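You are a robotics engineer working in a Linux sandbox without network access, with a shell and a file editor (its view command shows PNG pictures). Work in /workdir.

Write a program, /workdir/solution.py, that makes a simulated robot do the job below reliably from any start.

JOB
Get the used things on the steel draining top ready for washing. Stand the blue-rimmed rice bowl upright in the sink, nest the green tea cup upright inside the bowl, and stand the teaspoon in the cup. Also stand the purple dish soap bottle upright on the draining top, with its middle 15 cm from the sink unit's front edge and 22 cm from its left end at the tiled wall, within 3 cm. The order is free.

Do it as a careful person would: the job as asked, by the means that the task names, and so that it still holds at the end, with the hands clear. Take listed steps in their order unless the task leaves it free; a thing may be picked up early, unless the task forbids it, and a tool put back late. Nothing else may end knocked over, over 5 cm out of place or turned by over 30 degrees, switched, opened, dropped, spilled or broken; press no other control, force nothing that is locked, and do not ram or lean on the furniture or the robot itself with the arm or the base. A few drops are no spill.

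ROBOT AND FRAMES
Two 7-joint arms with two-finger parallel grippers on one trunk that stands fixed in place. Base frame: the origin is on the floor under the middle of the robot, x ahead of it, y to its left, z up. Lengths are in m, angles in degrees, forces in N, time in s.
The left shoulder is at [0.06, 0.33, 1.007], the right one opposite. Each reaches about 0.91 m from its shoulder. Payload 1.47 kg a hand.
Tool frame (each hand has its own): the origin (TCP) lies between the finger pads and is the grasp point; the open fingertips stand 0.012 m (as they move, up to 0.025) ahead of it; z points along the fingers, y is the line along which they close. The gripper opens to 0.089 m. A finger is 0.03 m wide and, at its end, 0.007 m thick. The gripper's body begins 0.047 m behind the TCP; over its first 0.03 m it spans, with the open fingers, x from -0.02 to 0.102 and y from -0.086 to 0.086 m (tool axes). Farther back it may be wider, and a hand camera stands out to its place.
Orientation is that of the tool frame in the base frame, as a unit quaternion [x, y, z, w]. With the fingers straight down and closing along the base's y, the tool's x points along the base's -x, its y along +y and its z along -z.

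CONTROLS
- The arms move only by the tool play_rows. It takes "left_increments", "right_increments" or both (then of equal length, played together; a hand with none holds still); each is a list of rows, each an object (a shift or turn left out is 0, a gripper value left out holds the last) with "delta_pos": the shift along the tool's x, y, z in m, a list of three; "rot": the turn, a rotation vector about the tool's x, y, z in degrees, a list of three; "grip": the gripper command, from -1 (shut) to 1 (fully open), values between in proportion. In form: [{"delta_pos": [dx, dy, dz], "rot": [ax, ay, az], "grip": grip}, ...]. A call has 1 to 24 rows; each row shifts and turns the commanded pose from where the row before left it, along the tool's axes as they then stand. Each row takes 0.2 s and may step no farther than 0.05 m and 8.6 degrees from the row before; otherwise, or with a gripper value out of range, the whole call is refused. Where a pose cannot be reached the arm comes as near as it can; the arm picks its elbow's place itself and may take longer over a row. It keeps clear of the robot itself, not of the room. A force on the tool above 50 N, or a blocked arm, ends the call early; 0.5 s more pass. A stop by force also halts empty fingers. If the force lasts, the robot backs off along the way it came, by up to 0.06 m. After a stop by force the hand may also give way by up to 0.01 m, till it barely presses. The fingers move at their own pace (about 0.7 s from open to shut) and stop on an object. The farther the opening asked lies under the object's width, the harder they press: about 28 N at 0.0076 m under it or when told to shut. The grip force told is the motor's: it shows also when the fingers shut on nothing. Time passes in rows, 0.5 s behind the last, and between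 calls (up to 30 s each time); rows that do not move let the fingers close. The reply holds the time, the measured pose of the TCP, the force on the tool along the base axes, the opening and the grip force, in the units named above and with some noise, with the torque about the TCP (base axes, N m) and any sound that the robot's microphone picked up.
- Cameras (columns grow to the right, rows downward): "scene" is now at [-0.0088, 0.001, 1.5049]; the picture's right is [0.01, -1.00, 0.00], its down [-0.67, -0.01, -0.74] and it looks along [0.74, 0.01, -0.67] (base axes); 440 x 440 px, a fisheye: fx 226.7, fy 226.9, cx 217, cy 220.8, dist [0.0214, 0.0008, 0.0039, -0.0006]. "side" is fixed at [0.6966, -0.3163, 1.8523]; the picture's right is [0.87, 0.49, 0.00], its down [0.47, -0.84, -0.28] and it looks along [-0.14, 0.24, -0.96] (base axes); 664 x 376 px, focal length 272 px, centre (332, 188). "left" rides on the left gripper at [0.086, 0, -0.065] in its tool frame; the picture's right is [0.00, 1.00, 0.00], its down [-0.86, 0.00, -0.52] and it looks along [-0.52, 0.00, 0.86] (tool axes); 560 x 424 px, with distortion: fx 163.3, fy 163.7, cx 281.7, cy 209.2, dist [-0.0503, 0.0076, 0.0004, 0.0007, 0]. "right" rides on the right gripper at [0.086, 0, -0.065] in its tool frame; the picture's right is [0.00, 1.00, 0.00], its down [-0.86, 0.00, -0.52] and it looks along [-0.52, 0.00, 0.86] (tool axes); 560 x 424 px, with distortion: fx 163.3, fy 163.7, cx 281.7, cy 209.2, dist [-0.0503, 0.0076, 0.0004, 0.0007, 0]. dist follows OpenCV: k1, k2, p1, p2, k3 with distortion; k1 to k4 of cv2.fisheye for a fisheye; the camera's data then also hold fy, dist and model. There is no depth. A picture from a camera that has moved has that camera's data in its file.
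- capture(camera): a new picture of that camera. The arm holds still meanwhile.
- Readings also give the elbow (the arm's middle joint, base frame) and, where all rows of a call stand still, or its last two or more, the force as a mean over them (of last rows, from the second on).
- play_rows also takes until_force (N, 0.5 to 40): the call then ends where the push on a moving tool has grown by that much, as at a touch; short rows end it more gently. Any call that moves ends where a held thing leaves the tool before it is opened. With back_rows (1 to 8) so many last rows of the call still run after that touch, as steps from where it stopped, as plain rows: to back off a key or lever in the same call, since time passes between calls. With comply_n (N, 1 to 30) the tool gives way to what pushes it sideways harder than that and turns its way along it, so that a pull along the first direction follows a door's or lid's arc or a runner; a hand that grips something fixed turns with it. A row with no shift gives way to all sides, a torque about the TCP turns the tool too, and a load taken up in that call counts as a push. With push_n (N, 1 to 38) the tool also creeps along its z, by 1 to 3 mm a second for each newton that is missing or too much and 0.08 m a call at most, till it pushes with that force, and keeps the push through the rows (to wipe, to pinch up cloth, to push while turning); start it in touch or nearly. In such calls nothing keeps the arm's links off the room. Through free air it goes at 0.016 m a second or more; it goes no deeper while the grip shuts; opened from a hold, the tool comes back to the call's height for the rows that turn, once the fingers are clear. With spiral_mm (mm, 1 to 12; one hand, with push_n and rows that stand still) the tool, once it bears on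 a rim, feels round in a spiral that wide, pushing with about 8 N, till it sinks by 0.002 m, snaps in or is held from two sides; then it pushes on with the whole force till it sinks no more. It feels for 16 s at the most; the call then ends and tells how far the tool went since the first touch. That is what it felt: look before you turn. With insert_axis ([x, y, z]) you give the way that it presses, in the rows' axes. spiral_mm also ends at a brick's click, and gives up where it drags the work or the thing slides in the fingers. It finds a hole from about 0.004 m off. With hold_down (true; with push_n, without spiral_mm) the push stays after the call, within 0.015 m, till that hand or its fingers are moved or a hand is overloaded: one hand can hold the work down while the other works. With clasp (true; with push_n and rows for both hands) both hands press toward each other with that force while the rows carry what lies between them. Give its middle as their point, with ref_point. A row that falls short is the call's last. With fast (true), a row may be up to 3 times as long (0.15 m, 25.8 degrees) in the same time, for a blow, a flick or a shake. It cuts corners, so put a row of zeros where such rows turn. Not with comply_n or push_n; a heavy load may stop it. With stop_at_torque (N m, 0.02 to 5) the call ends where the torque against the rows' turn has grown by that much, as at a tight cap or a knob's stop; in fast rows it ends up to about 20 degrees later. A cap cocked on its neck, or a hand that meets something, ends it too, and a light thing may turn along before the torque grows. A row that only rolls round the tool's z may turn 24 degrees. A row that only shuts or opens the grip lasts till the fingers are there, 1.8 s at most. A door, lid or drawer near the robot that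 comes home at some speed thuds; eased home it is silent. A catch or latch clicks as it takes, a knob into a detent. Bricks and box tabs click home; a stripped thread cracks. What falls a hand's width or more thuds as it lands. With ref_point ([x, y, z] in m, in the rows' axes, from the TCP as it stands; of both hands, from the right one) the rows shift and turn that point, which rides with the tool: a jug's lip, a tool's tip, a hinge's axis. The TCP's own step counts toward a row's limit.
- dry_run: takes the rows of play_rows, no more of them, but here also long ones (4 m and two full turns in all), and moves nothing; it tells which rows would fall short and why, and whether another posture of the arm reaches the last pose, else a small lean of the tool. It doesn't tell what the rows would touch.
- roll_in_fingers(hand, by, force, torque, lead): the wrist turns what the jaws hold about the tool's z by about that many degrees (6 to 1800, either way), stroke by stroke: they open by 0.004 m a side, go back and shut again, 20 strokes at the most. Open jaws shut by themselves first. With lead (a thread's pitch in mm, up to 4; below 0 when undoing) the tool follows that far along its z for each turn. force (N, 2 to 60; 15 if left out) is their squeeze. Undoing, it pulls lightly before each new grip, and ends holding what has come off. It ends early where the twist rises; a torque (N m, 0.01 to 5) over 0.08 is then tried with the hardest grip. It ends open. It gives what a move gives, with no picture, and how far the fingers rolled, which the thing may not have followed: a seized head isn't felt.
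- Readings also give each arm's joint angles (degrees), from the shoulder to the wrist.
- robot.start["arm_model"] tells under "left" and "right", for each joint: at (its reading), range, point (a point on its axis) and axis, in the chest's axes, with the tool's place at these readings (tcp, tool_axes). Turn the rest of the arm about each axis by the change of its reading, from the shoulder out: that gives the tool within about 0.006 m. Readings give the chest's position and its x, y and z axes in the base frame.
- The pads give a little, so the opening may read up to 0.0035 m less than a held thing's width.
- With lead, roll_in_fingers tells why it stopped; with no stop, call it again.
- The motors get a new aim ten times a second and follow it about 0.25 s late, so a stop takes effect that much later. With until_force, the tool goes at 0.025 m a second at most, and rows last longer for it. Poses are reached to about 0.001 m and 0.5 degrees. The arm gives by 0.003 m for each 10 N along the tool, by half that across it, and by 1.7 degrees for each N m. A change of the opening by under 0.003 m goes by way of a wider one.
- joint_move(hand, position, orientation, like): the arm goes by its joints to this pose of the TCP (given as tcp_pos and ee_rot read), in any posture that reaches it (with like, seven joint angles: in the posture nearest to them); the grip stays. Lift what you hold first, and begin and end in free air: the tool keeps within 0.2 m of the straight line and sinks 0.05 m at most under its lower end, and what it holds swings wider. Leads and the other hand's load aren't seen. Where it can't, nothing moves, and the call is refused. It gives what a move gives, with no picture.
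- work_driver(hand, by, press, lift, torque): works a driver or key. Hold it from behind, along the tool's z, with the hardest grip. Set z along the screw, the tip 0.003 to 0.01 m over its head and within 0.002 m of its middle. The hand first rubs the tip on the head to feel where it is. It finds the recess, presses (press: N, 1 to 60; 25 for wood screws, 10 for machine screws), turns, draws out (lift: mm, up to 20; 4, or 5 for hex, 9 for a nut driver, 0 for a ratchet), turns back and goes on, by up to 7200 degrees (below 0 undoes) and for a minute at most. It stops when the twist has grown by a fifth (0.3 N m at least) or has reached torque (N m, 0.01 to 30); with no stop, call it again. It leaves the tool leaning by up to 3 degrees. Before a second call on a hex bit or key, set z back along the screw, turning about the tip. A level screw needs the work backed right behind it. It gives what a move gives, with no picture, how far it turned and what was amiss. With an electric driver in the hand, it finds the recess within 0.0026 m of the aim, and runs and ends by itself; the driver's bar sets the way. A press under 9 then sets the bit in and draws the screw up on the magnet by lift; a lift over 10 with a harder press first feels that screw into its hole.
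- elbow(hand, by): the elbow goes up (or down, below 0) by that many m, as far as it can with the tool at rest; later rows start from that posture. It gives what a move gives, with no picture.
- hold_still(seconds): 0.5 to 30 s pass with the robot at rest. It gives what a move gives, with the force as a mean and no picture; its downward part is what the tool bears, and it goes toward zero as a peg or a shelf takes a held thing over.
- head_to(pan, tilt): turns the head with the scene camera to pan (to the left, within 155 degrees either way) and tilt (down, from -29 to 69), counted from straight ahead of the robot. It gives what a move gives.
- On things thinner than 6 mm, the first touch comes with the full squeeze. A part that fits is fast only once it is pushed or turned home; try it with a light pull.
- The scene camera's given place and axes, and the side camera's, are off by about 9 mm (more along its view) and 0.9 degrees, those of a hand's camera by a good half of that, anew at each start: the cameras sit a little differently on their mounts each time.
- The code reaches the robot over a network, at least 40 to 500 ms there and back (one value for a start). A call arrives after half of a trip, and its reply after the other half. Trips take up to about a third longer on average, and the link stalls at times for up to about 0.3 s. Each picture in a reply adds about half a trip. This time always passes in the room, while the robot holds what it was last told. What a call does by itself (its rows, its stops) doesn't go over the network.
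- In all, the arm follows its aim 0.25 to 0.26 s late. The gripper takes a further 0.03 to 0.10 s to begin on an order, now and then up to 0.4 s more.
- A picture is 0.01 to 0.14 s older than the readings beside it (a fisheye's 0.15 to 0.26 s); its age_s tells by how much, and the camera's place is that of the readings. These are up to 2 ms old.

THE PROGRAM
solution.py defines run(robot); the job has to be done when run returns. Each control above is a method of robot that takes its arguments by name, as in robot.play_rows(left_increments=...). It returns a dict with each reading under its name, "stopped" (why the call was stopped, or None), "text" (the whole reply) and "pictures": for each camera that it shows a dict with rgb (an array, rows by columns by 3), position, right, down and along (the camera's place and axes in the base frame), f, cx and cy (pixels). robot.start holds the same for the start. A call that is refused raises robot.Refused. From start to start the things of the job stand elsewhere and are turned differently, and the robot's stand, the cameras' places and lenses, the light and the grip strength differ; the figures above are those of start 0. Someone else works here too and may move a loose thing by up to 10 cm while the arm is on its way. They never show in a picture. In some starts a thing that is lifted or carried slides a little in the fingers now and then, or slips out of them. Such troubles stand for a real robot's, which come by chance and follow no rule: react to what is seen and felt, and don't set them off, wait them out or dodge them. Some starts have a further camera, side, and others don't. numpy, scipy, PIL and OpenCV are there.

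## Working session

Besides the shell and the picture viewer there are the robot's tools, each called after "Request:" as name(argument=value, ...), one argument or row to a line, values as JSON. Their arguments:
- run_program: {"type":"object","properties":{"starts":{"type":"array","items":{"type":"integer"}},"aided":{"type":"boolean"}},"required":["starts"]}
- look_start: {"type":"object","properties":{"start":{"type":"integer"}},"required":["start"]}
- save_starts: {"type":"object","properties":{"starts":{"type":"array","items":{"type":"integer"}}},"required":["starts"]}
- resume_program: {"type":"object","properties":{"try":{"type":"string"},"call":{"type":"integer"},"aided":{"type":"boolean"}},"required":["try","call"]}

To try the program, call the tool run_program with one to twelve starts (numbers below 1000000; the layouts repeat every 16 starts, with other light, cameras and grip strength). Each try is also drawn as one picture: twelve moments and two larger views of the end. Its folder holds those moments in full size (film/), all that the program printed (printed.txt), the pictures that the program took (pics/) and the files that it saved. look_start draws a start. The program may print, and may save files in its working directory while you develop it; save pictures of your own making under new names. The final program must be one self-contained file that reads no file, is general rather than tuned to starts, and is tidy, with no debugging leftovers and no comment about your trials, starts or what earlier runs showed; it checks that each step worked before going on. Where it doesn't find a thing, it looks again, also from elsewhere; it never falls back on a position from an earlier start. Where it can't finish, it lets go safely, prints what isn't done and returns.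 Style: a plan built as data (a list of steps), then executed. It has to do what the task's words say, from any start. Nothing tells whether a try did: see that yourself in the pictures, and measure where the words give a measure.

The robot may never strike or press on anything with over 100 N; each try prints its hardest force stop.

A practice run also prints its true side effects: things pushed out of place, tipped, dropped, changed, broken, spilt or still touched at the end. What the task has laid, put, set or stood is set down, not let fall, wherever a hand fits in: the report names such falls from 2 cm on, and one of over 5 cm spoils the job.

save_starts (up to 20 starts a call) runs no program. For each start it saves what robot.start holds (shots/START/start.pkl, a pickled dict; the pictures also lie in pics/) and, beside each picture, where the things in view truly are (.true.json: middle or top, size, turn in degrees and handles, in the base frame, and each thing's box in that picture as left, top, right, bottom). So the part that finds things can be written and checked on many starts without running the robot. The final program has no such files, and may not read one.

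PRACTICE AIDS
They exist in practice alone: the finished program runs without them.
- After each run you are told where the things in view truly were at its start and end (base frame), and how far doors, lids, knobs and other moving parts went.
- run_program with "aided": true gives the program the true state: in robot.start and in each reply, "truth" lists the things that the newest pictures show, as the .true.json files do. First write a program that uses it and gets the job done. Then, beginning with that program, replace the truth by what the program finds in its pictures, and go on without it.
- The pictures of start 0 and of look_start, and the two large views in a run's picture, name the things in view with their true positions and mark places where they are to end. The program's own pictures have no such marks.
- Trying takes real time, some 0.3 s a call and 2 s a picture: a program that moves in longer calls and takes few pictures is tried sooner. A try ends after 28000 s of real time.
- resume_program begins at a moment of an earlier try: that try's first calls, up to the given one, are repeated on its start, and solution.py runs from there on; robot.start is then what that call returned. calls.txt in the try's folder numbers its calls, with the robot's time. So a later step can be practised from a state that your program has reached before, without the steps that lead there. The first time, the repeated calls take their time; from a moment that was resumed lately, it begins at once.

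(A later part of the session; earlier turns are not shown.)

```bash
cd /workdir && cat src/50_motion.py 
```

```text
# ---------------------------------------------------------------- moving an arm

MOST_ROWS = 24
BRISK, CAREFUL, SLOW = 0.045, 0.028, 0.012      # longest step of a row
DEGREES_PER_METRE = 180                         # how a turn counts against a step
LEVERAGE = [1, 1, 1, 1, 0.5, 0.5, 0.15]         # how far each joint moves the arm, roughly
NO_LOAD = np.zeros((0, 5))
SURFACE = "surface"

# How a move is made: the fingers' width, the spheres of their load, the thing that is out of the
# way because it is carried, and what fingers and load may touch.
Bearing = namedtuple("Bearing", "width load carried touching", defaults=(NO_LOAD, None, ()))


class Arm:
    """One arm: its readings, how clear a posture is, and its moves."""

    def __init__(self, world, name):
        self.world, self.name, self.robot = world, name, world.robot
        start = world.readings
        chest = pose(np.transpose(start["chest axes"]), start["chest position"])
        self.model = Kinematics(start["arm_model"][name], chest, mirrored=name == "left")
        self.aim = self.tool
        self.width = OPEN
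        self.held, self.in_hand, self.grip = None, None, None
        self.camera_error, self.empty_views = np.eye(4), []

    def reading(self, what):
        return self.world.readings[f"{self.name}_{what}"]

    @property
    def joints(self):
        return np.radians(self.reading("joint angles"))

    @property
    def tool(self):
        return pose(Rotation.from_quat(self.reading("ee_rot")).as_matrix(), self.reading("tcp_pos"))

    @property
    def bearing(self):
        load = self.held.carried(self.in_hand) if self.held else NO_LOAD
        return Bearing(np.clip(self.reading("opening"), 0, OPEN), load, self.held)

    def spheres(self, joints, bearing):
        return self.model.spheres(joints, np.vstack([hand_spheres(bearing.width), bearing.load]))

    def slack(self, joints, bearing):
        """Clearance beyond its margin of every sphere in every posture; the last column is the joints'."""
        centres, radii, margins = self.spheres(joints, bearing)
        slack = np.minimum(self.world.slack(centres, radii, margins, bearing),
                           self.robot_distance(centres, radii) - SELF_MARGIN - radii)
        return np.column_stack([slack, self.model.joint_slack(joints)])

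    def hand_slack(self, tools, bearing):
        """The least clearance of the hand alone at each of these poses."""
        spheres = np.vstack([self.model.flange, hand_spheres(bearing.width), bearing.load])
        return self.world.slack(carry(tools, spheres[:, :3]), spheres[:, 3], spheres[:, 4], bearing).min(-1)

    def robot_distance(self, centres, radii):
        """Distance of this arm's spheres from the trunk, the other arm and its own upper arm."""
        other = self.world.other_arm(self)
        there, sizes, _ = other.spheres(other.joints[None], other.bearing)
        squares = (centres ** 2).sum(-1)[..., None] - 2 * centres @ there[0].T + (there[0] ** 2).sum(-1)
        nearest = (np.sqrt(np.maximum(squares, 0)) - sizes).min(-1)
        for box in ROBOT_BOXES:
            nearest = np.minimum(nearest, box_distance(centres, *box))
        for cylinder in ROBOT_CYLINDERS:
            nearest = np.minimum(nearest, cylinder_distance(centres, *cylinder))
        for arm in (self, other):
            shoulder = arm.model.points[1]
            column = cylinder_distance(centres[:, WRIST_ON], shoulder - 0.3 * UP, shoulder + 0.06 * UP, 0.09)
            nearest[:, WRIST_ON] = np.minimum(nearest[:, WRIST_ON], column)
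        upper = np.linalg.norm(centres[:, WRIST_ON, None] - centres[:, None, UPPER_ARM], axis=-1)
        nearest[:, WRIST_ON] = np.minimum(nearest[:, WRIST_ON], (upper - radii[UPPER_ARM]).min(-1))
        return nearest

    def play(self, rows, **options):
        """Play rows; tells why they stopped, or None."""
        for first in range(0, len(rows), MOST_ROWS):
            increments = {f"{self.name}_increments": rows[first:first + MOST_ROWS]}
            stopped = self.world.call("play_rows", **increments, **options)["stopped"]
            if stopped:
                return stopped
        return None

    def while_clear(self, poses):
        """These poses for as long as the arm's links, whose touch is not felt, keep off everything."""
        postures = [self.joints[None]]
        for target in poses:
            postures.append(self.model.approach(self.model.approach(postures[-1], target[None]), target[None]))
        centres, radii, _ = self.model.spheres(np.vstack(postures), NO_LOAD)
        gaps = self.world.slack(centres, radii, 0, self.bearing)
        clear = (gaps[1:] >= np.minimum(gaps[0] - 0.002, LEAST_GAP)).all(1)
        return poses[:np.argmin([*clear, False])]

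    def trace(self, poses, **options):
        """Go through the poses, one a row; tells why that stopped, or None."""
        if len(self.while_clear(poses)) < len(poses):
            raise Trouble(f"the {self.name} arm has no room to go on")
        rows, before = [], self.aim
        for target in poses:
            step, before = inverse(before) @ target, target
            spin = Rotation.from_matrix(step[:3, :3]).as_rotvec(degrees=True)
            rows.append({"delta_pos": step[:3, 3].tolist(), "rot": spin.tolist()})
        stopped = self.play(rows, **options)
        distance, angle = apart(before, self.tool)
        if stopped or distance > 0.008 or angle > 3:
            self.aim = self.tool
            return stopped or "it fell short"
        self.aim = before
        return None

    def follow(self, *targets, pace=BRISK):
        """Go straight to each target in turn, easing in and out."""
        for target in targets:
            distance, angle = apart(self.aim, target)
            if distance < 0.0003 and angle < 0.1:
                continue
            count = max(1, int(np.ceil(np.pi / 2 * max(distance, angle / DEGREES_PER_METRE) / pace)))
            calls = int(np.ceil(count / MOST_ROWS))
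            shares = (1 - np.cos(np.linspace(0, np.pi, int(np.ceil(count / calls)) + 1)[1:])) / 2
            for left in range(calls, 0, -1):
                stopped = self.trace([blend(self.aim, target, share / left) for share in shares])
                if stopped:
                    raise Trouble(f"the {self.name} arm did not arrive: {stopped}")

    def feel(self, target, force=3.0, step=0.004):
        """Go slowly toward the target, as far as the arm has room, till something is touched; tells whether it was."""
        count = max(1, int(np.ceil(apart(self.aim, target)[0] / step)))
        poses = [blend(self.aim, target, (k + 1) / count) for k in range(count)]
        return self.trace(self.while_clear(poses), until_force=force) is not None

    def set_width(self, *widths):
        """Open or shut the fingers to each width in turn; tells the width that they then have."""
        self.width = widths[-1]
        if self.play([{"grip": float(np.clip(2 * width / OPEN - 1, -1, 1))} for width in widths]):
            self.aim = self.tool
        return self.reading("opening")

    def go_to_one_of(self, tools, costs, what):
        """Take the hand to the best of these poses that the arm reaches with room to spare."""
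        usable = cheapest(costs, self.hand_slack(tools, self.bearing) > 0.01, 60)
        self.travel(Rehearsal.starting_at(self, tools[usable], costs[usable], self.bearing).best(what).start)

    def travel(self, goal):
        """Go by the joints to a posture, round whatever is in the way."""
        for _ in range(3):
            stretches = self.joint_path(goal)
            if all(self.joint_move(joints) for joints in stretches[:-1]):
                self.joint_move(goal)
                return
        raise Trouble(f"the {self.name} arm did not take up its posture")

    def joint_move(self, joints, halvings=2):
        """One stretch of a joint path, in halves if it is refused; tells whether the arm ended in that posture."""
        target = self.model.forward(joints[None])[0]
        try:
            stopped = self.world.call(
                "joint_move", hand=self.name, position=target[:3, 3].tolist(), like=np.degrees(joints).tolist(),
                orientation=Rotation.from_matrix(target[:3, :3]).as_quat().tolist())["stopped"]
        except Refusal:
            if not halvings:
                raise
            return self.joint_move((self.joints + joints) / 2, halvings - 1) and self.joint_move(joints, halvings - 1)
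        self.aim = self.tool if stopped else target
        if stopped:
            raise Trouble(f"the {self.name} arm did not arrive: {stopped}")
        wanted, reached = self.model.spheres(np.array([joints, self.joints]), NO_LOAD)[0]
        return np.linalg.norm(wanted - reached, axis=-1).max() < 0.03

    def joint_path(self, goal):
        """Postures that lead to the goal by clear stretches, each straight in the joints."""
        start, random, bearing = self.joints, self.world.random, self.bearing
        ends = self.slack(np.array([start, goal]), bearing) - 0.002

        def clear(origins, targets, room):
            """Which stretches keep room, or near the path's ends as much as those have."""
            origins, targets = np.broadcast_arrays(np.atleast_2d(origins), np.atleast_2d(targets))
            alive = np.arange(len(origins))
            for shares in ([.5], [.25, .75], np.arange(1, 8, 2) / 8, np.arange(1, 32, 2) / 32):
                if len(alive):
                    share = np.reshape(shares, (-1, 1, 1))
                    joints = (origins[alive] * (1 - share) + targets[alive] * share).reshape(-1, 7)
                    away = [0.06 * np.linalg.norm((joints - end) * LEVERAGE, axis=1)[:, None] for end in (start, goal)]
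                    needed = np.minimum(room, np.minimum(ends[0] + away[0], ends[1] + away[1]))
                    roomy = (self.slack(joints, bearing) >= needed)[:, :-1]
                    alive = alive[roomy.reshape(len(shares), len(alive), -1).all((0, 2))][:40]
            return alive

        for room, spread in [(0.02, 0.25), (0.015, 0.4), (0.008, 0.5)] + [(0.0, 0.35), (0.0, 0.7)] * 3:
            if len(clear(start, goal, room)):
                return in_stretches([start, goal])
            share, roll, stray = random.uniform(0, 1, (3, 400, 1))
            share = np.hstack([share] * 6 + [roll])
            vias = start * (1 - share) + goal * share + spread * np.sqrt(stray) * random.normal(size=(400, 7))
            slack = self.slack(vias, bearing)
            vias = vias[(slack[:, :-1].min(1) > room) & (slack[:, -1] > 0)]
            vias = vias[np.argsort(np.linalg.norm(vias - start, axis=1) + np.linalg.norm(vias - goal, axis=1))]
            first, second = np.meshgrid(clear(start, vias, room), clear(vias, goal, room))
            paths = np.stack(np.broadcast_arrays(start, vias[first.ravel()], vias[second.ravel()], goal), 1)
            lengths = np.linalg.norm(np.diff(paths, axis=1), axis=-1)
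            paths = paths[np.argsort(lengths.sum(1) + 0.5 * (lengths[:, 1] > 0))[:150]]
            for path in paths[clear(paths[:, 1], paths[:, 2], room)]:
                return in_stretches(path)
        raise Trouble(f"no clear way for the {self.name} arm")


def in_stretches(path):
    """The postures of a joint path, cut short enough for the tool to stay near its straight lines."""
    return [start + (end - start) * (k + 1) / count
            for start, end in zip(path, path[1:])
            for count in [int(np.ceil(np.abs(end - start).max() / np.radians(110)))]
            for k in range(count)]


def cheapest(costs, allowed, most):
    """Indices of the allowed candidates that cost least."""
    indices = np.flatnonzero(allowed)
    return indices[np.argsort(costs[indices], kind="stable")][:most]


Candidate = namedtuple("Candidate", "index start end cost")


class Rehearsal:
    """Many candidate ways of doing a move, followed in thought and thinned out leg by leg."""

    def __init__(self, arm, index, joints, costs):
        self.arm, self.index, self.start, self.joints, self.cost = arm, index, joints, joints, costs

    @classmethod
    def going_on(cls, arm, joints, costs):
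        """Candidates that begin in one given posture, or each in its own."""
        return cls(arm, np.arange(len(costs)), np.broadcast_to(joints, (len(costs), 7)), costs)

    @classmethod
    def starting_at(cls, arm, tools, costs, bearing, near=None):
        """Candidates that begin at these poses in any posture, best near to the present one or another."""
        if not len(tools):
            return cls.going_on(arm, arm.joints, costs)
        index, joints = arm.model.postures(tools, max(10, 300 // len(tools)), arm.world.random)
        effort = awkwardness(joints) + 0.06 * np.linalg.norm(joints - (arm.joints if near is None else near), axis=1)
        rehearsal = cls(arm, index, joints, costs[index] + effort)
        return rehearsal.judge(arm.slack(joints, bearing).min(1) - 0.004) if len(index) else rehearsal

    def judge(self, slack):
        """Charge for little clearance and keep the best candidates that have some."""
        self.cost = self.cost + np.exp(-np.maximum(slack, 0) / 0.008)
        return self.keep(cheapest(self.cost, slack > 0, 200))

    def keep(self, chosen):
        self.index, self.start, self.joints, self.cost = (
            part[chosen] for part in (self.index, self.start, self.joints, self.cost))
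        return self

    def leg(self, targets, bearing):
        """Follow each candidate in a straight line to its target."""
        if not len(self.index):
            return self
        model = self.arm.model
        origins, targets = model.forward(self.joints), targets[self.index]
        distance, angle = apart(origins, targets)
        count = int(np.ceil(max(distance.max() / 0.025, angle.max() / 9, 1)))
        least = np.full(len(targets), np.inf)
        for k in range(count):
            before, between = self.joints, blend(origins, targets, (k + 1) / count)
            self.joints = model.approach(model.approach(before, between), between)
            smooth = model.reaches(self.joints, between) & (np.abs(self.joints - before).max(1) < 0.4)
            least = np.minimum(least, self.arm.slack(self.joints, bearing).min(1))
            alive = smooth & (least > 0)
            origins, targets, least = origins[alive], targets[alive], least[alive]
            if not len(self.keep(alive).index):
                break
        return self.judge(least)

    def __iter__(self):
        return (Candidate(*parts) for parts in zip(self.index, self.start, self.joints, self.cost))

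    def best(self, what):
        for candidate in self:
            return candidate
        raise Trouble(f"no clear way to {what}")
```

```bash
cd /workdir && cat src/60_world.py 
```

```text
# ---------------------------------------------------------------- what is known of the scene

GOOD_MATCH, FAIR_MATCH, POOR_MATCH = 0.8, 0.5, 0.4      # share of a coloured outline that a picture bears out
SURE_SPOON, FAIR_SPOON = 0.8, 0.55      # scores of a spoon found anywhere, and of one where it was before
SURE_HANDLE, FAIR_HANDLE = 0.55, 0.4    # the same of a spoon that stands in the cup
CLOSE_LOOK, WIDE_LOOK = 0.22, 0.3       # distances of the camera
SHARP = 0.007                           # doubt of a place that has been seen from close by
MOST_LOOKS = 24                         # in one search for a thing
PRESS = 0.003                           # how far a planned touch may overlap


class World:
    """The robot's readings, the sink unit and the things, kept up to date by looking."""

    def __init__(self, robot):
        self.robot, self.readings = robot, dict(robot.start)
        self.random = np.random.default_rng(0)
        self.things = {thing.name: thing for thing in (rice_bowl(), tea_cup(), soap_bottle(), teaspoon())}
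        self.bowl, self.cup, self.bottle, self.spoon = self.things.values()
        self.arms = {name: Arm(self, name) for name in ("left", "right")}
        self.unit, self.surveyed = None, False
        self.just_seen = set()
        for arm in self.arms.values():
            self.view_from(arm, robot.start["pictures"][arm.name])

    def call(self, control, **arguments):
        try:
            reply = getattr(self.robot, control)(**arguments)
        except self.robot.Refused as refusal:
            raise Refusal(f"{control} was refused: {refusal}") from None
        self.readings.update(reply)
        self.just_seen.clear()
        return reply

    def other_arm(self, arm):
        return next(other for other in self.arms.values() if other is not arm)

    def resting(self):
        """The things whose place is known and that no hand holds."""
        held = [arm.held for arm in self.arms.values()]
        return [thing for thing in self.things.values() if thing.pose is not None and thing not in held]

    def on_unit(self, points):
        return carry(inverse(self.unit), points)

    def slack(self, centres, radii, margins, bearing):
        """Clearance of spheres from the room and the things, beyond their margins."""
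        local = self.on_unit(centres)
        gaps = {thing.name: thing.distance(centres) for thing in self.resting() if thing is not bearing.carried}
        gaps[SURFACE] = surface_distance(local)
        nearest = fitting_distance(local)
        if not self.surveyed:
            nearest = np.minimum(nearest - 0.02, box_distance(local, (0, -1, 0), (1, 1, TOP + 0.19)))
        for name, gap in gaps.items():
            if name in bearing.touching:
                gap[(margins <= FINGER_MARGIN) & (gap > radii - PRESS)] = np.inf
            nearest = np.minimum(nearest, gap)
        return nearest - radii - margins

    def room_for(self, thing, places, touching=(SURFACE,)):
        """The thing's least clearance, at each of these poses, from all but what it rests on."""
        return self.slack(carry(places, thing.spheres[:, :3]), *thing.spheres[:, 3:].T,
                          Bearing(0, NO_LOAD, thing, touching)).min(-1)

    def level_under(self, thing, point):
        """The height of what would bear the thing at this point; NaN off the unit."""
        x, y, _ = self.on_unit(point)
        bowl = self.bowl
        if thing is not bowl and bowl in self.resting() and tilt_of(bowl.pose) < 20:
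            if np.linalg.norm((point - bowl.centre)[:2]) < 0.035:
                return bowl.pose[2, 3] + BOWL_FLOOR
        if inside_sink(np.array([x, y, TOP])) > 0:
            return SINK_FLOOR
        return TOP if 0 < x < 0.5 and RIGHT_END < y < LEFT_END else np.nan

    def picture(self, arm):
        """A new view from the hand; the first ones with it empty also show how its camera sits."""
        self.call("hold_still", seconds=0.5)
        return self.view_from(arm, self.call("capture", camera=arm.name)["pictures"][arm.name])

    @staticmethod
    def view_from(arm, picture):
        view = View(picture, arm)
        if arm.reading("opening") > OPEN - 0.003 and len(arm.empty_views) < 3:
            arm.empty_views.append(view)
            arm.camera_error = camera_error(arm.empty_views)
        return view

    def study(self, view, wanted=None):
        """Note where the view shows the things; tells whether the wanted one was among them."""
        seen = []
        for thing in self.things.values():
            if all(arm.held is not thing for arm in self.arms.values()):
                locate = self.locate_spoon if thing is self.spoon else self.locate_coloured
                found = locate(view, thing, thing is wanted)
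                if found is not None:
                    self.note_place(view, thing, found, thing is wanted)
                    seen.append(thing)
        return wanted in seen

    def note_place(self, view, thing, found, wanted):
        """Take a sighting over, unless it only blurs what a closer one has shown."""
        sight = view.place[:3, 3] - carry(found, thing.middle)
        doubt = 0.02 * np.linalg.norm(sight) / np.sqrt(max(unit(sight)[2], 0.2))
        moved = thing.pose is None or thing.stray(found) > 1.3 * doubt + 0.002
        if doubt < 1.3 * thing.doubt or thing.pose is None or (moved and (wanted or doubt < SHARP)):
            thing.pose, thing.doubt = found, doubt
        if doubt < SHARP:
            self.just_seen.add(thing)

    def levels(self):
        """For the top and the sink's floor: the corner of a grid over it, and the cells where a thing may rest."""
        cells = np.dstack([*np.indices((290, 540)) * PITCH, np.zeros((290, 540))]) + [-0.04, -0.54, 0]
        within = box_distance(cells, (0.005, RIGHT_END, 0), (0.48, LEFT_END, 0)) <= 0
        yield self.unit @ shift(cells[0, 0] + TOP * UP), within & (inside_sink(cells + TOP * UP) < 0.01)
        yield self.unit @ shift(cells[0, 0] + SINK_FLOOR * UP), inside_sink(cells + SINK_FLOOR * UP) > 0

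    def settled(self, thing, place):
        """The pose in which the thing would come to rest from there."""
        rest = thing.rest_near(place)
        middle, level = carry(place, thing.middle), self.level_under(thing, carry(place, thing.middle))
        turned = place[:3, :3] @ rest[:3, :3].T
        resting = turn(UP, heading_of(turned[:2, 0] + [turned[1, 1], -turned[0, 1]])) @ rest
        return shift([*(middle - carry(resting, thing.middle))[:2], TOP if np.isnan(level) else level]) @ resting

    def seen_askew(self, thing):
        """Whether the thing was last seen in none of its ways of resting; one view cannot better such a pose."""
        return thing.pose is not None and thing.doubt < np.inf and thing.stray(self.settled(thing, thing.pose)) > 0.002

    def fit_at_rest(self, views, thing, start):
        """Fit the thing, resting on its ground, about that pose; tells its pose and how well that matches."""
        found, match = fit_outline(views, thing, self.settled(thing, start), [0.05, 0.05, 0, 0, 0, 40])
        borne = abs(thing.lowest(found) - self.level_under(thing, carry(found, thing.middle))) < 0.015
        return found, match * borne

    def without_others(self, view, thing):
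        """The view with the other things left out, except the bowl for the cup, which may be in it."""
        return copy.copy(view).hide([carry(other.pose, other.spheres[:, :3]) for other in self.resting()
                                     if other is not thing and (thing, other) != (self.cup, self.bowl)])

    def locate_coloured(self, view, thing, wanted):
        """The thing's pose as the view shows it, about where it was or standing anywhere, or None."""
        if self.seen_askew(thing) and self.bears_out(view, thing):
            return thing.pose
        fits = []
        for start, needed in self.guesses(view, thing, wanted):
            found, match = self.fit_at_rest([view], thing, start)
            fits += [(found, match)] * int(match >= needed)
            if match >= GOOD_MATCH:
                break
        return max(fits, key=lambda fit: fit[1], default=(None, 0))[0]

    def guesses(self, view, thing, wanted):
        """Poses in which the view might show the thing, likely ones first, and the match that each needs."""
        if thing.pose is not None:
            yield thing.pose, POOR_MATCH
        needed = FAIR_MATCH if wanted or thing.pose is None else GOOD_MATCH
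        for level in self.levels():
            if thing is self.bottle:
                starts = [shift(middle) @ turn(UP, yaw) for middle, _ in patches(view, thing, *level)
                          for yaw in range(0, 180, 45)]
            else:
                starts = standing_dishes(view, thing, *level)
            yield from ((start, needed) for start in starts)

    def locate_spoon(self, view, spoon, wanted):
        """The spoon's pose as the view shows it, standing in the cup or lying somewhere, or None."""
        lay = spoon.pose is not None and tilt_of(spoon.pose) < 30
        if self.cup in self.just_seen and self.cup.pose[2, 3] < TOP - 0.1:
            near = spoon.pose is not None and np.linalg.norm((spoon.centre - self.cup.centre)[:2]) < 0.07
            found, score = standing_spoon(view, self.cup.pose)
            if (near and score > FAIR_HANDLE) or (spoon.pose is None and score > SURE_HANDLE):
                return found
        bare = self.without_others(view, spoon).hide([carry(self.unit, circle(LID_RADIUS, 0.005) + LID)])

        def refined(starts):
            return max((fit_spoon(bare, starts, face) for face in faces_of(spoon)), key=lambda fit: fit[1])

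        fits = []
        if lay:
            near = around(self.settled(spoon, spoon.pose), [0.002, 0.002, 0, 0, 0, 3], [4, 4, 0, 0, 0, 2])
            found, score = refined(near)
            if score > SURE_SPOON:
                return found
            fits += [(found, score)] * int(wanted and score > FAIR_SPOON)
        if wanted or spoon.pose is None:
            for level in self.levels():
                guesses = [refined(start[None]) for start in lying_spoons(bare, *level)]
                fits += [fit for fit in guesses if fit[1] > SURE_SPOON]
        return max(fits, key=lambda fit: fit[1], default=(None, 0))[0]

    def bears_out(self, view, thing):
        """Whether as much of the thing as the view shows lies where the thing was last seen."""
        if thing is self.spoon:
            near = around(thing.pose, [0.001, 0.001, 0, 0, 0, 1.5], [2, 3, 0, 0, 0, 1])
            edges = spoon_edges(self.without_others(view, thing), np.vstack([near @ face for face in faces_of(thing)]))
            return mean_shown(edges, 20).max() > FAIR_SPOON
        return outline_matches(view, thing, thing.pose, 4)[1] > POOR_MATCH

    def check_hold(self, arm):
        """Make sure that the hand still holds its thing, and see how that sits in the fingers now."""
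        thing, view = arm.held, self.picture(arm)
        if not arm.grip.holds(arm.reading("opening")):
            raise Trouble(f"the {thing.name} has slipped out of the fingers")
        start = view.tool @ arm.in_hand
        found, match = spoon_in_fingers(view, start) if thing is self.spoon else coloured_in_fingers(view, thing, start)
        if match > FAIR_MATCH:
            arm.in_hand = inverse(view.tool) @ found
        thing.pose, thing.doubt = arm.tool @ arm.in_hand, np.inf
        self.study(view.hide([carry(view.tool @ arm.in_hand, thing.spheres[:, :3])]))
        return match

    def look_at(self, arm, point, distance, earlier=(), thing=None):
        """Take the hand's camera where it has a clear view of the point, not near where earlier views were taken."""
        heading, lean, far = combinations(range(0, 360, 30), (-35, -15, 5, 20, 35, 55), (distance, 1.25 * distance))
        tools = tool_attitude(heading, lean)
        sight = (tools @ CAMERA_MOUNT @ turn(AHEAD, 8))[:, :3, 2]
        eyes = point - far[:, None] * sight
        tools = shift(eyes - (tools @ CAMERA_MOUNT)[:, :3, 3]) @ tools
        lines = point - np.linspace(0.05, distance, 12)[:, None] * sight[:, None]
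        blocked = self.slack(lines, 0.015, 0, Bearing(0, carried=thing)).min(1) < 0
        costs = 2.0 * blocked + 0.8 * (1 + sight[:, 2]) + 2 * (far - distance)
        for view in earlier:
            costs += 2 * np.exp(-(np.linalg.norm(eyes - view.place[:3, 3], axis=1) / (0.5 * distance)) ** 2)
        arm.go_to_one_of(tools, costs, "a viewpoint")
        return self.picture(arm)

    def search_spots(self, arm, thing):
        """Points to look at for a lost thing: all over the unit and, for the spoon, under the bowl's rim."""
        spots = list(carry(self.unit, [(0.2, 0.3, TOP), (0.22, -0.1, 0.68), (0.3, -0.35, TOP)]))
        spots = spots[::-1] if arm.name == "right" else spots
        covered = thing is self.spoon and self.bowl in self.resting()
        return spots + (list(carry(self.bowl.pose, circle(0.04, 0, 6))) if covered else []) + spots

    def find(self, arm, thing):
        """Look at the thing from close by; where it isn't seen, look again from elsewhere."""
        spots, views = self.search_spots(arm, thing), []
        while len(views) < MOST_LOOKS and (spots or thing.pose is not None):
            if thing.pose is None:
                views.append(self.look_at(arm, spots.pop(0), WIDE_LOOK, views))
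            else:
                views.append(self.look_at(arm, thing.centre, CLOSE_LOOK, views, thing))
            seen = self.study(views[-1], thing)
            if thing.colour and (thing.upset or (not seen and len(views) > 1)):
                middle = thing.centre if seen else self.densest_patch(views[-1], thing)
                if middle is not None and self.examine(arm, thing, middle, views):
                    return
            elif thing in self.just_seen:
                return
            if not seen and len(views) > 2:
                thing.pose = None
        raise Trouble(f"the {thing.name} is nowhere to be seen")

    def densest_patch(self, view, thing):
        """Where the view shows most of the thing's colour, or None."""
        found = [patch for level in self.levels() for patch in patches(self.without_others(view, thing), thing, *level)]
        return max(found, key=lambda patch: patch[1], default=(None, 0))[0]

    def examine(self, arm, thing, middle, views):
        """Add views of a point from three sides and learn how the thing lies there; tells whether it does."""
        sides = []
        for _ in range(3):
            sides.append(self.look_at(arm, middle, CLOSE_LOOK, sides, thing))
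        views += sides
        found, match = fit_any_attitude(sides, thing, middle, self.random)
        if match < FAIR_MATCH:
            return False
        alike = (cap_foremost(sides, found) if thing is self.bottle else found) @ thing.spins
        askew = alike[np.argmax((alike[:, 2, :3] @ thing.rests[:, 2, :3].T).max(1))]
        at_rest, rest_match = self.fit_at_rest(sides, thing, askew)
        thing.pose, thing.doubt = at_rest if rest_match > match - 0.06 else askew, SHARP / 2
        return True
```

```bash
cd /workdir && cat src/70_handling.py 
```

```text
# ---------------------------------------------------------------- ways to hold each thing

class Grip:
    """The tool's pose in the thing's frame, the fingers' width before and in the hold, and a cost.

    Where the height matters most, the fingertips find it by touch.
    """

    def __init__(self, tool, open_width, width, cost, by_touch=False):
        self.tool, self.in_hand = tool, inverse(tool)
        self.open, self.width, self.cost, self.by_touch = open_width, width, cost, by_touch

    def holds(self, opening):
        return max(0.4 * self.width - 0.001, self.width - 0.011) < opening < self.width + 0.012


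def bowl_grips():
    """One finger inside and one outside the rim, along the sloping wall."""
    on_wall = shift([0, BOWL_RIM[0] - 0.002, BOWL_RIM[1]]) @ turn(AHEAD, -24)
    return [Grip(turn(UP, round_by) @ on_wall @ tool_attitude(side, lean) @ shift(0.003 * UP),
                 0.04, 0.005, abs(lean) / 60)
            for round_by, side, lean in combinations(range(0, 360, 15), (0, 180), (-20, 0, 20)).T]


def cup_grips():
    """Across the outside near the rim or, just to carry it as it lies, lower down or from rim to foot."""
    across = [Grip(shift((0.07 - 0.00012 * abs(lean)) * UP) @ tool_attitude(heading, lean),
                   OPEN - 0.01 * (abs(lean) > 60), 0.064, abs(lean) / 100 + (not -45 <= lean <= 90))
              for heading, lean in combinations(range(0, 360, 10), (-90, -70, -45, -20, 0, 20, 45, 60, 75, 90, 110)).T]
    leans = np.outer((-1, 1), range(50, 140, 20)).ravel()
    lower = [Grip(shift(height * UP) @ tool_attitude(heading, lean) @ shift(-0.008 * UP), OPEN - 0.01, 0.06,
                  1.9 - 10 * height + abs(abs(lean) - 90) / 150)
             for heading, lean, height in combinations(range(0, 360, 10), leans, (0.04, 0.022)).T]
    along = [Grip(turn(UP, round_by) @ shift([0.012, 0, CUP_RIM[1] / 2]) @ turn(LEFT, 90) @ tool_attitude(side, 0),
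                  OPEN, CUP_RIM[1], 2)
             for round_by, side in combinations(range(0, 360, 10), (90, 270)).T]
    return across + lower + along


def bottle_grips():
    """Across the body or, where no finger fits beside that, across the short cap."""
    body = [Grip(shift(height * UP) @ tool_attitude(heading, side * lean) @ shift(-back * UP), width + 0.02, width,
                 abs(lean - 60) / 150 + 8 * (0.128 - height) + 30 * (back - 0.01))
            for heading, side, lean, height, back in combinations(
                range(0, 360, 90), (-1, 1), range(45, 135, 15), (0.128, 0.1, 0.075, 0.05), (0.01, 0.019)).T
            for width in [2 * BOTTLE_HALF[int(heading % 180 == 0)]]]
    cap = [Grip(shift(0.153 * UP) @ tool_attitude(heading, lean) @ shift([0.015 * np.sign(lean), 0, -0.021]),
                0.044, 2 * CAP_RADIUS, 2 + abs(abs(lean) - 60) / 150)
           for heading, lean in combinations(range(0, 360, 15), (-60, 30, 45, 60, 75)).T]
    return body + cap


def spoon_grips():
    """Across the handle, the fingertips on the ground; leant toward the scoop it can be stood up."""
    width = 0.024
    return [Grip(shift(along * AHEAD) @ tool_attitude(heading, lean) @ inverse(lowest_tip(width, lean)), width, 0.008,
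                 abs(lean - 25) / 60 + 10 * (along + 0.035) + heading / 250, by_touch=True)
            for heading, lean, along in combinations((0, 180), (-20, 0, 12, 20, 30, 45), (-0.035, -0.02)).T]


def presses(thing):
    """Shut fingertips on top of a lying thing, best with an edge across it and not at its ends."""
    ends, grips = carry(thing.pose, thing.ends), []
    for share, extra in ((0.08, 1.5), (0.25, 0), (0.45, 0), (0.65, 0), (0.85, 1.5)):
        above = ends[0] + share * (ends[1] - ends[0]) + 0.05 * UP
        spot = inverse(thing.pose) @ shift(above - thing.distance(above) * UP)
        for heading, lean, roll in combinations(range(0, 360, 20), (0, 20, 40), (-30, 0, 30)).T:
            tool = spot @ tool_attitude(heading, lean, roll) @ inverse(lowest_tip(0, lean, roll))
            cost = extra + (lean + abs(roll)) / 100 + 0.5 * bool(lean and roll)
            grips.append(Grip(tool, 0, 0, cost, by_touch=True))
    return grips


def lowest_tip(width, lean, roll=0):
    """The shift from the TCP to the lowest point of the fingertips."""
    return shift([-0.015 * np.sign(lean), (width / 2 + 0.007) * np.sign(roll), fingertip_reach(width)])


GRIPS = {"bowl": bowl_grips, "cup": cup_grips, "bottle": bottle_grips, "spoon": spoon_grips}


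# ---------------------------------------------------------------- taking a thing from here to there

STANDOFF = 0.07                         # from where the fingers go straight in
FIRST_LIFT, LIFT = 0.012, 0.02          # to try the hold, and then to carry
OVER_PLACE, LAST_LOOK = 0.09, 0.015     # heights from which a place is looked at
ON_SURFACE, IN_DISH = 0.025, 0.01       # how far below or above a place its touch may come
MOST_SLIDE = 0.006                      # in the fingers, before a thing is gripped anew
DEAR_ROUTE = 2.0                        # cost of a route for which further grips are weighed

# Poses in which a thing may be set down, what each costs, and what it may touch there.
Places = namedtuple("Places", "poses costs touching")
Lift = namedtuple("Lift", "raised lifted height posture cost")
Route = namedtuple("Route", "stops down cost")
Pick = namedtuple("Pick", "grip posture cost")


def at_height(thing, tools, in_hand, height):
    """The tool poses moved up or down till the thing's lowest point is at that height."""
    return shift((height - thing.lowest(tools @ in_hand))[..., None] * UP) @ tools


def lifts(arm, joints, thing, in_hand, grip):
    """Ways to lift the held thing off its ground and on to a few heights, clear of walls and of what hangs above it."""
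    world, lifting = arm.world, Bearing(grip.width, NO_LOAD, thing, [SURFACE])
    here = arm.model.forward(joints[None])[0]
    low = max(thing.lowest(here @ in_hand), SINK_FLOOR)
    middle = world.on_unit(carry(here @ in_hand, thing.middle))
    off_walls = np.clip(middle, (0, RIGHT_END + 0.06, 0), (0.43, LEFT_END - 0.08, 2)) - middle
    dodges = np.vstack([0 * UP, circle(0.08, 0, 12), circle(0.16, 0, 12)])
    aside = shift((off_walls + dodges) @ world.unit[:3, :3].T) @ here
    raised = np.broadcast_to(at_height(thing, here, in_hand, low + LIFT), aside.shape)
    for height in [low + LIFT, low + OVER_PLACE] + [TOP + LIFT, TOP + OVER_PLACE] * int(low < TOP - OVER_PLACE):
        lifted = at_height(thing, aside, in_hand, height)
        room = [world.room_for(thing, blend(raised, lifted, share) @ in_hand) for share in np.linspace(0, 1, 9)]
        clear = np.flatnonzero((np.min(room, 0) >= np.minimum(room[0], 0)) | ~dodges.any(1))
        ways = Rehearsal.going_on(arm, joints, 15 * np.linalg.norm(dodges, axis=1)).keep(clear)
        for way in itertools.islice(ways.leg(raised, lifting).leg(lifted, lifting), 1):
            yield Lift(raised[0], lifted[way.index], height, way.end, way.cost + 4 * (height - low))


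def plan_route(arm, joints, thing, in_hand, grip, places):
    """The best way to carry the thing, held in this posture, to one of the places; None if there is none."""
    world, holding = arm.world, Bearing(grip.width, thing.carried(in_hand), thing)
    setting, leaving = holding._replace(touching=places.touching), Bearing(grip.open, NO_LOAD, thing, places.touching)
    here, downs = arm.model.forward(joints[None])[0], places.poses @ inverse(in_hand)
    costs = places.costs + apart(here, downs)[1] / 400
    roomy = cheapest(costs, np.minimum(arm.hand_slack(downs, setting), arm.hand_slack(downs, leaving)) > 0, 60)
    reachable = Rehearsal.starting_at(arm, downs[roomy], costs[roomy], setting, joints).index
    usable = list(dict.fromkeys(roomy[reachable]))[:12]
    ways_up = usable and list(lifts(arm, joints, thing, in_hand, grip))
    if not ways_up:
        return None
    twists = (0, -80, 80) if apart(here, downs[usable])[1].max() > 120 else (0,)
    choice, way_up, detour, twist = combinations(usable, range(len(ways_up)), (0, 1), twists).astype(int)
    raised, lifted, height, postures, lift_costs = (np.array(part)[way_up] for part in zip(*ways_up))
    downs, costs = downs[choice], costs[choice] + lift_costs + 0.1 * detour + np.abs(twist) / 400
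    over = at_height(thing, downs, in_hand, np.maximum(height, thing.lowest(downs @ in_hand) + LIFT))
    via = blend(lifted, over, 0.3)
    via[twist != 0, :3, :3] = (turn(UP, twist) @ lifted)[twist != 0, :3, :3]
    forward = np.minimum(0.17 - world.on_unit(via[:, :3, 3])[:, 0], 0) * detour
    via = at_height(thing, shift(forward[:, None] * world.unit[:3, 0]) @ via, in_hand, height)
    rehearsal = Rehearsal.going_on(arm, postures, costs).leg(via, holding).leg(over, holding)
    rehearsal.leg(downs, setting).leg(downs @ shift(-STANDOFF * UP), leaving)
    routes = (Route([raised[k], lifted[k], via[k], over[k]], downs[k], cost + awkwardness(end))
              for k, _, end, cost in rehearsal)
    return min(routes, key=lambda route: route.cost, default=None)


def tools_for(thing, grips):
    return thing.pose @ np.array([grip.tool for grip in grips])


def approaches(arm, thing, grips, most):
    """A rehearsal of the fingers coming to the thing, for the best of these grips; they are equally wide open.

    Nothing else may be where the fingers shut.
    """
    tools = tools_for(thing, grips)
    costs = np.array([grip.cost for grip in grips]) + arm.world.random.uniform(0, 0.05, len(grips))
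    bearing = Bearing(grips[0].open, touching=[SURFACE, thing.name])
    shut = Bearing(grips[0].width, NO_LOAD, thing, [SURFACE])
    slack = np.where((tools[:, 2, 2] < 0) & (arm.hand_slack(tools, shut) > 0), arm.hand_slack(tools, bearing), -1)
    usable = cheapest(costs + np.exp(-np.maximum(slack, 0) / 0.008), slack > 0, most)
    rehearsal = Rehearsal.starting_at(arm, tools[usable] @ shift(-STANDOFF * UP), costs[usable], Bearing(bearing.width))
    rehearsal.index = usable[rehearsal.index]
    return rehearsal.leg(tools, bearing)


def plan_pick(arm, thing, places):
    """The best way to grip the thing so that it can be taken to the places; without a grip if there is none."""
    every_grip, options = GRIPS[thing.name](), []
    for width in {grip.open for grip in every_grip}:
        grips = [grip for grip in every_grip if grip.open == width]
        lifted = shift(FIRST_LIFT * UP) @ tools_for(thing, grips)
        ways = approaches(arm, thing, grips, 90).leg(lifted, Bearing(grips[0].width, NO_LOAD, thing, [SURFACE]))
        options += [(grips[way.index], way) for way in ways]
    picks, tried = [], []
    for grip, (_, start, end, cost) in sorted(options, key=lambda pair: pair[1].cost):
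        hopeful = len(picks) < 4 or all(pick.cost > cost + DEAR_ROUTE for pick in picks)
        known = any(grip is other and np.abs(end - joints).max() < 0.6 for other, joints in tried)
        if hopeful and not known and len(tried) < 30:
            tried.append((grip, end))
            route = plan_route(arm, end, thing, grip.in_hand, grip, places)
            if route:
                picks.append(Pick(grip, start, cost + route.cost))
    return min(picks, key=lambda pick: pick.cost, default=Pick(None, None, np.inf))


def roomier_shifts(world, thing):
    """Level shifts that leave a lying thing on its ground with more room above it, the best first."""
    heading, length = combinations(range(0, 360, 30), (0.04, 0.07, 0.1))
    shifts = shift((turn(UP, heading)[:, :3, 0] * length[:, None]))
    ends = carry(np.concatenate([[np.eye(4)], shifts]) @ thing.pose, thing.ends)
    above = ends[:, :, None] + np.outer((0.1, 0.2, 0.3), UP)
    room = np.minimum(world.slack(above, 0, 0, Bearing(0, carried=thing)), 0.1).mean((1, 2))
    below = world.on_unit(ends[1:]) * [1, 1, 0] + (thing.lowest(thing.pose) - 0.03) * UP
    borne = (surface_distance(below) < -0.02) & (inside_drain(below) < 0)
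    clear = np.min([world.room_for(thing, blend(np.eye(4), shifts, share) @ thing.pose) for share in (0.4, 0.7, 1)], 0)
    return shifts[cheapest(0.03 * length - room[1:], borne.all(1) & (clear > 0) & (room[1:] > room[0] + 0.003), 12)]


def spots_on_top(world, thing):
    """Places on the draining top to set a thing down, upright or as it lay, and take it anew; best pointing left."""
    rests = np.array([np.eye(4)] + [rest for rest in [thing.rest_near(thing.pose)] if tilt_of(rest) > 0])
    rests[:, :2, 3] -= carry(rests, thing.middle[None])[:, 0, :2]
    x, y, yaw, lying = combinations((0.09, 0.15, 0.21), (0.25, 0.31, 0.38), range(0, 360, 30), range(len(rests)))
    costs = 4 * np.hypot(x - 0.17, y - 0.28) + 1.5 * (1 - np.sin(np.radians(yaw))) + 3 * lying
    spots = world.unit @ shift(np.column_stack([x, y, 0 * x + TOP])) @ turn(UP, yaw)
    return Places(spots @ rests[lying.astype(int)], costs, [SURFACE])


def reach_for(arm, thing, grip, posture):
    """Bring the fingers to the thing, looking again on the way; tells whether they got there."""
    arm.set_width(grip.open)
    arm.travel(posture)
    look_before_taking(arm, thing)
    target = thing.pose @ grip.tool
    bearing = Bearing(grip.open, touching=[SURFACE, thing.name])
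    Rehearsal.going_on(arm, arm.joints, np.zeros(1)).leg(target[None], bearing).best(f"the {thing.name}")
    arm.follow(target @ shift(-STANDOFF * UP), pace=CAREFUL)
    if grip.by_touch:
        arm.feel(shift(0.004 * UP) @ target)
        arm.feel(shift(-0.005 * UP) @ target, step=0.001)
        return apart(arm.tool, target)[0] < 0.007
    arm.feel(target)
    return apart(arm.tool, target)[0] < 0.004 and arm.world.bears_out(arm.world.picture(arm), thing)


def pick_up(arm, thing, pick):
    """Bring the open fingers round the thing and shut them."""
    grip = pick.grip
    if not (reach_for(arm, thing, grip, pick.posture) and grip.holds(arm.set_width(grip.width + 0.004, 0))):
        let_go(arm, thing, grip.open, upset=True)
        raise Trouble(f"the fingers did not get hold of the {thing.name}")
    arm.held, arm.grip = thing, grip
    arm.in_hand = grip.in_hand if grip.by_touch else inverse(arm.tool) @ thing.pose


def draw_out(arm, thing):
    """Press on a lying thing and draw it to where it has more room; tells whether there was a way to."""
    grips = presses(thing)
    pressing, tools = approaches(arm, thing, grips, 60), tools_for(thing, grips)
    for move in roomier_shifts(arm.world, thing):
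        for way in copy.copy(pressing).leg(move @ tools, Bearing(0, NO_LOAD, thing, [SURFACE])):
            if reach_for(arm, thing, grips[way.index], way.start):
                start, poses = arm.tool, [blend(arm.aim, move @ arm.aim, share) for share in np.linspace(0, 1, 20)]
                arm.trace(poses, push_n=5, insert_axis=(-start[2, :3]).tolist())
                arm.aim, thing.pose = arm.tool, shift(difference(start, arm.tool)[0] * [1, 1, 0]) @ thing.pose
            let_go(arm, thing, 0, thing.upset)
            return True
    return False


def look_before_taking(arm, thing):
    """Make sure, with the hand just before it, that the thing is still about where the grip was planned."""
    world, before, view = arm.world, thing.pose, arm.world.picture(arm)
    if not (world.study(view, thing) or world.bears_out(view, thing)):
        raise Moved(f"the {thing.name} is not to be seen where it was")
    alike = thing.pose @ thing.spins
    thing.pose = alike[np.argmin(apart(alike, before)[1])]
    distance, angle = apart(before, thing.pose)
    if distance > 0.012 or angle > 15:
        raise Moved(f"the {thing.name} is not where it was")


def let_go(arm, thing, width, upset):
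    """Open the fingers and draw them back from the thing."""
    if arm.held:
        thing.pose = arm.tool @ arm.in_hand
    thing.doubt, thing.upset, arm.held = np.inf, upset, None
    arm.set_width(min(arm.reading("opening") + 0.008, width), width)
    back = -arm.aim[:3, 2]
    ways = np.array([far * way for far in (STANDOFF, STANDOFF / 2) for way in (back, unit(back + UP), UP)])
    bearing = Bearing(width, NO_LOAD, thing, [SURFACE, *arm.world.things])
    for way in Rehearsal.going_on(arm, arm.joints, 2.0 * np.arange(len(ways))).leg(shift(ways) @ arm.aim, bearing):
        arm.follow(shift(ways[way.index]) @ arm.aim, pace=CAREFUL)
        break


def try_hold(arm):
    """Lift the held thing a little and look at it; if it has slid in the fingers, put it back."""
    thing, before = arm.held, arm.in_hand
    arm.follow(shift(FIRST_LIFT * UP) @ arm.aim, pace=SLOW)
    arm.world.check_hold(arm)
    sunk = (arm.tool - arm.tool @ arm.in_hand @ inverse(before))[2, 3]
    if sunk > MOST_SLIDE and arm.feel(shift(-FIRST_LIFT * UP) @ arm.aim, force=2.5, step=0.002):
        let_go(arm, thing, arm.grip.open, thing.upset)
        raise Trouble(f"the {thing.name} has slid in the fingers")


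def set_down(arm, places_now):
    """Carry what the hand holds to one of its places, lower it till it touches, and let it go."""
    thing = arm.held
    try_hold(arm)
    places = places_now()
    route = plan_route(arm, arm.joints, thing, arm.in_hand, arm.grip, places)
    if route is None:
        raise NoRoute(f"no clear way to carry the {thing.name}")
    arm.follow(*route.stops, pace=CAREFUL)
    if arm.aim[2, 3] > route.down[2, 3] + OVER_PLACE + 0.01:
        arm.follow(shift(OVER_PLACE * UP) @ route.down, pace=CAREFUL)
    down, touched = line_up(arm, places_now, route.down), False
    if arm.aim[2, 3] > down[2, 3] + LAST_LOOK + 0.01:
        touched = arm.feel(shift(LAST_LOOK * UP) @ down)
        down = down if touched else line_up(arm, places_now, down)
    leeway = ON_SURFACE if SURFACE in places.touching else IN_DISH
    touched = touched or arm.feel(shift(-leeway * UP) @ down, force=2.5, step=0.002)
    dbg("   touch", touched, round(arm.tool[2, 3] - down[2, 3], 4))
    if arm.tool[2, 3] > down[2, 3] + leeway:
        raise Blocked(f"the {thing.name} met something above its place")
    let_go(arm, thing, arm.grip.open, upset=thing.upset and thing is arm.world.spoon)


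def set_aside(arm):
    """Set the held thing on a free spot of the top; where no straight way leads there, first go by the joints."""
    spots = spots_on_top(arm.world, arm.held)
    try:
        set_down(arm, lambda: spots)
    except Blocked:
        set_down_here(arm)
    except NoRoute:
        arm.go_to_one_of(shift(OVER_PLACE * UP) @ spots.poses @ inverse(arm.in_hand), spots.costs, "a free spot")
        raise


def set_down_here(arm):
    """Lower the held thing onto whatever lies below it."""
    if not arm.feel(at_height(arm.held, arm.aim, arm.in_hand, SINK_FLOOR - ON_SURFACE)):
        raise Trouble(f"there is nothing under the {arm.held.name}")
    let_go(arm, arm.held, arm.grip.open, upset=True)


def line_up(arm, places_now, planned):
    """Look at the held thing and its place and bring it right above that; tells the tool's pose down there."""
    arm.world.check_hold(arm)
    downs = places_now().poses @ inverse(arm.in_hand)
    distance, angle = apart(planned, downs)
    nearest = np.argmin(distance + angle / 500)
    if distance[nearest] > 0.025 or angle[nearest] > 20:
        raise Moved(f"the {arm.held.name} is not above its place")
    down = downs[nearest]
    arm.follow(shift(max(arm.aim[2, 3] - down[2, 3], LAST_LOOK) * UP) @ down, pace=SLOW)
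    return down
```

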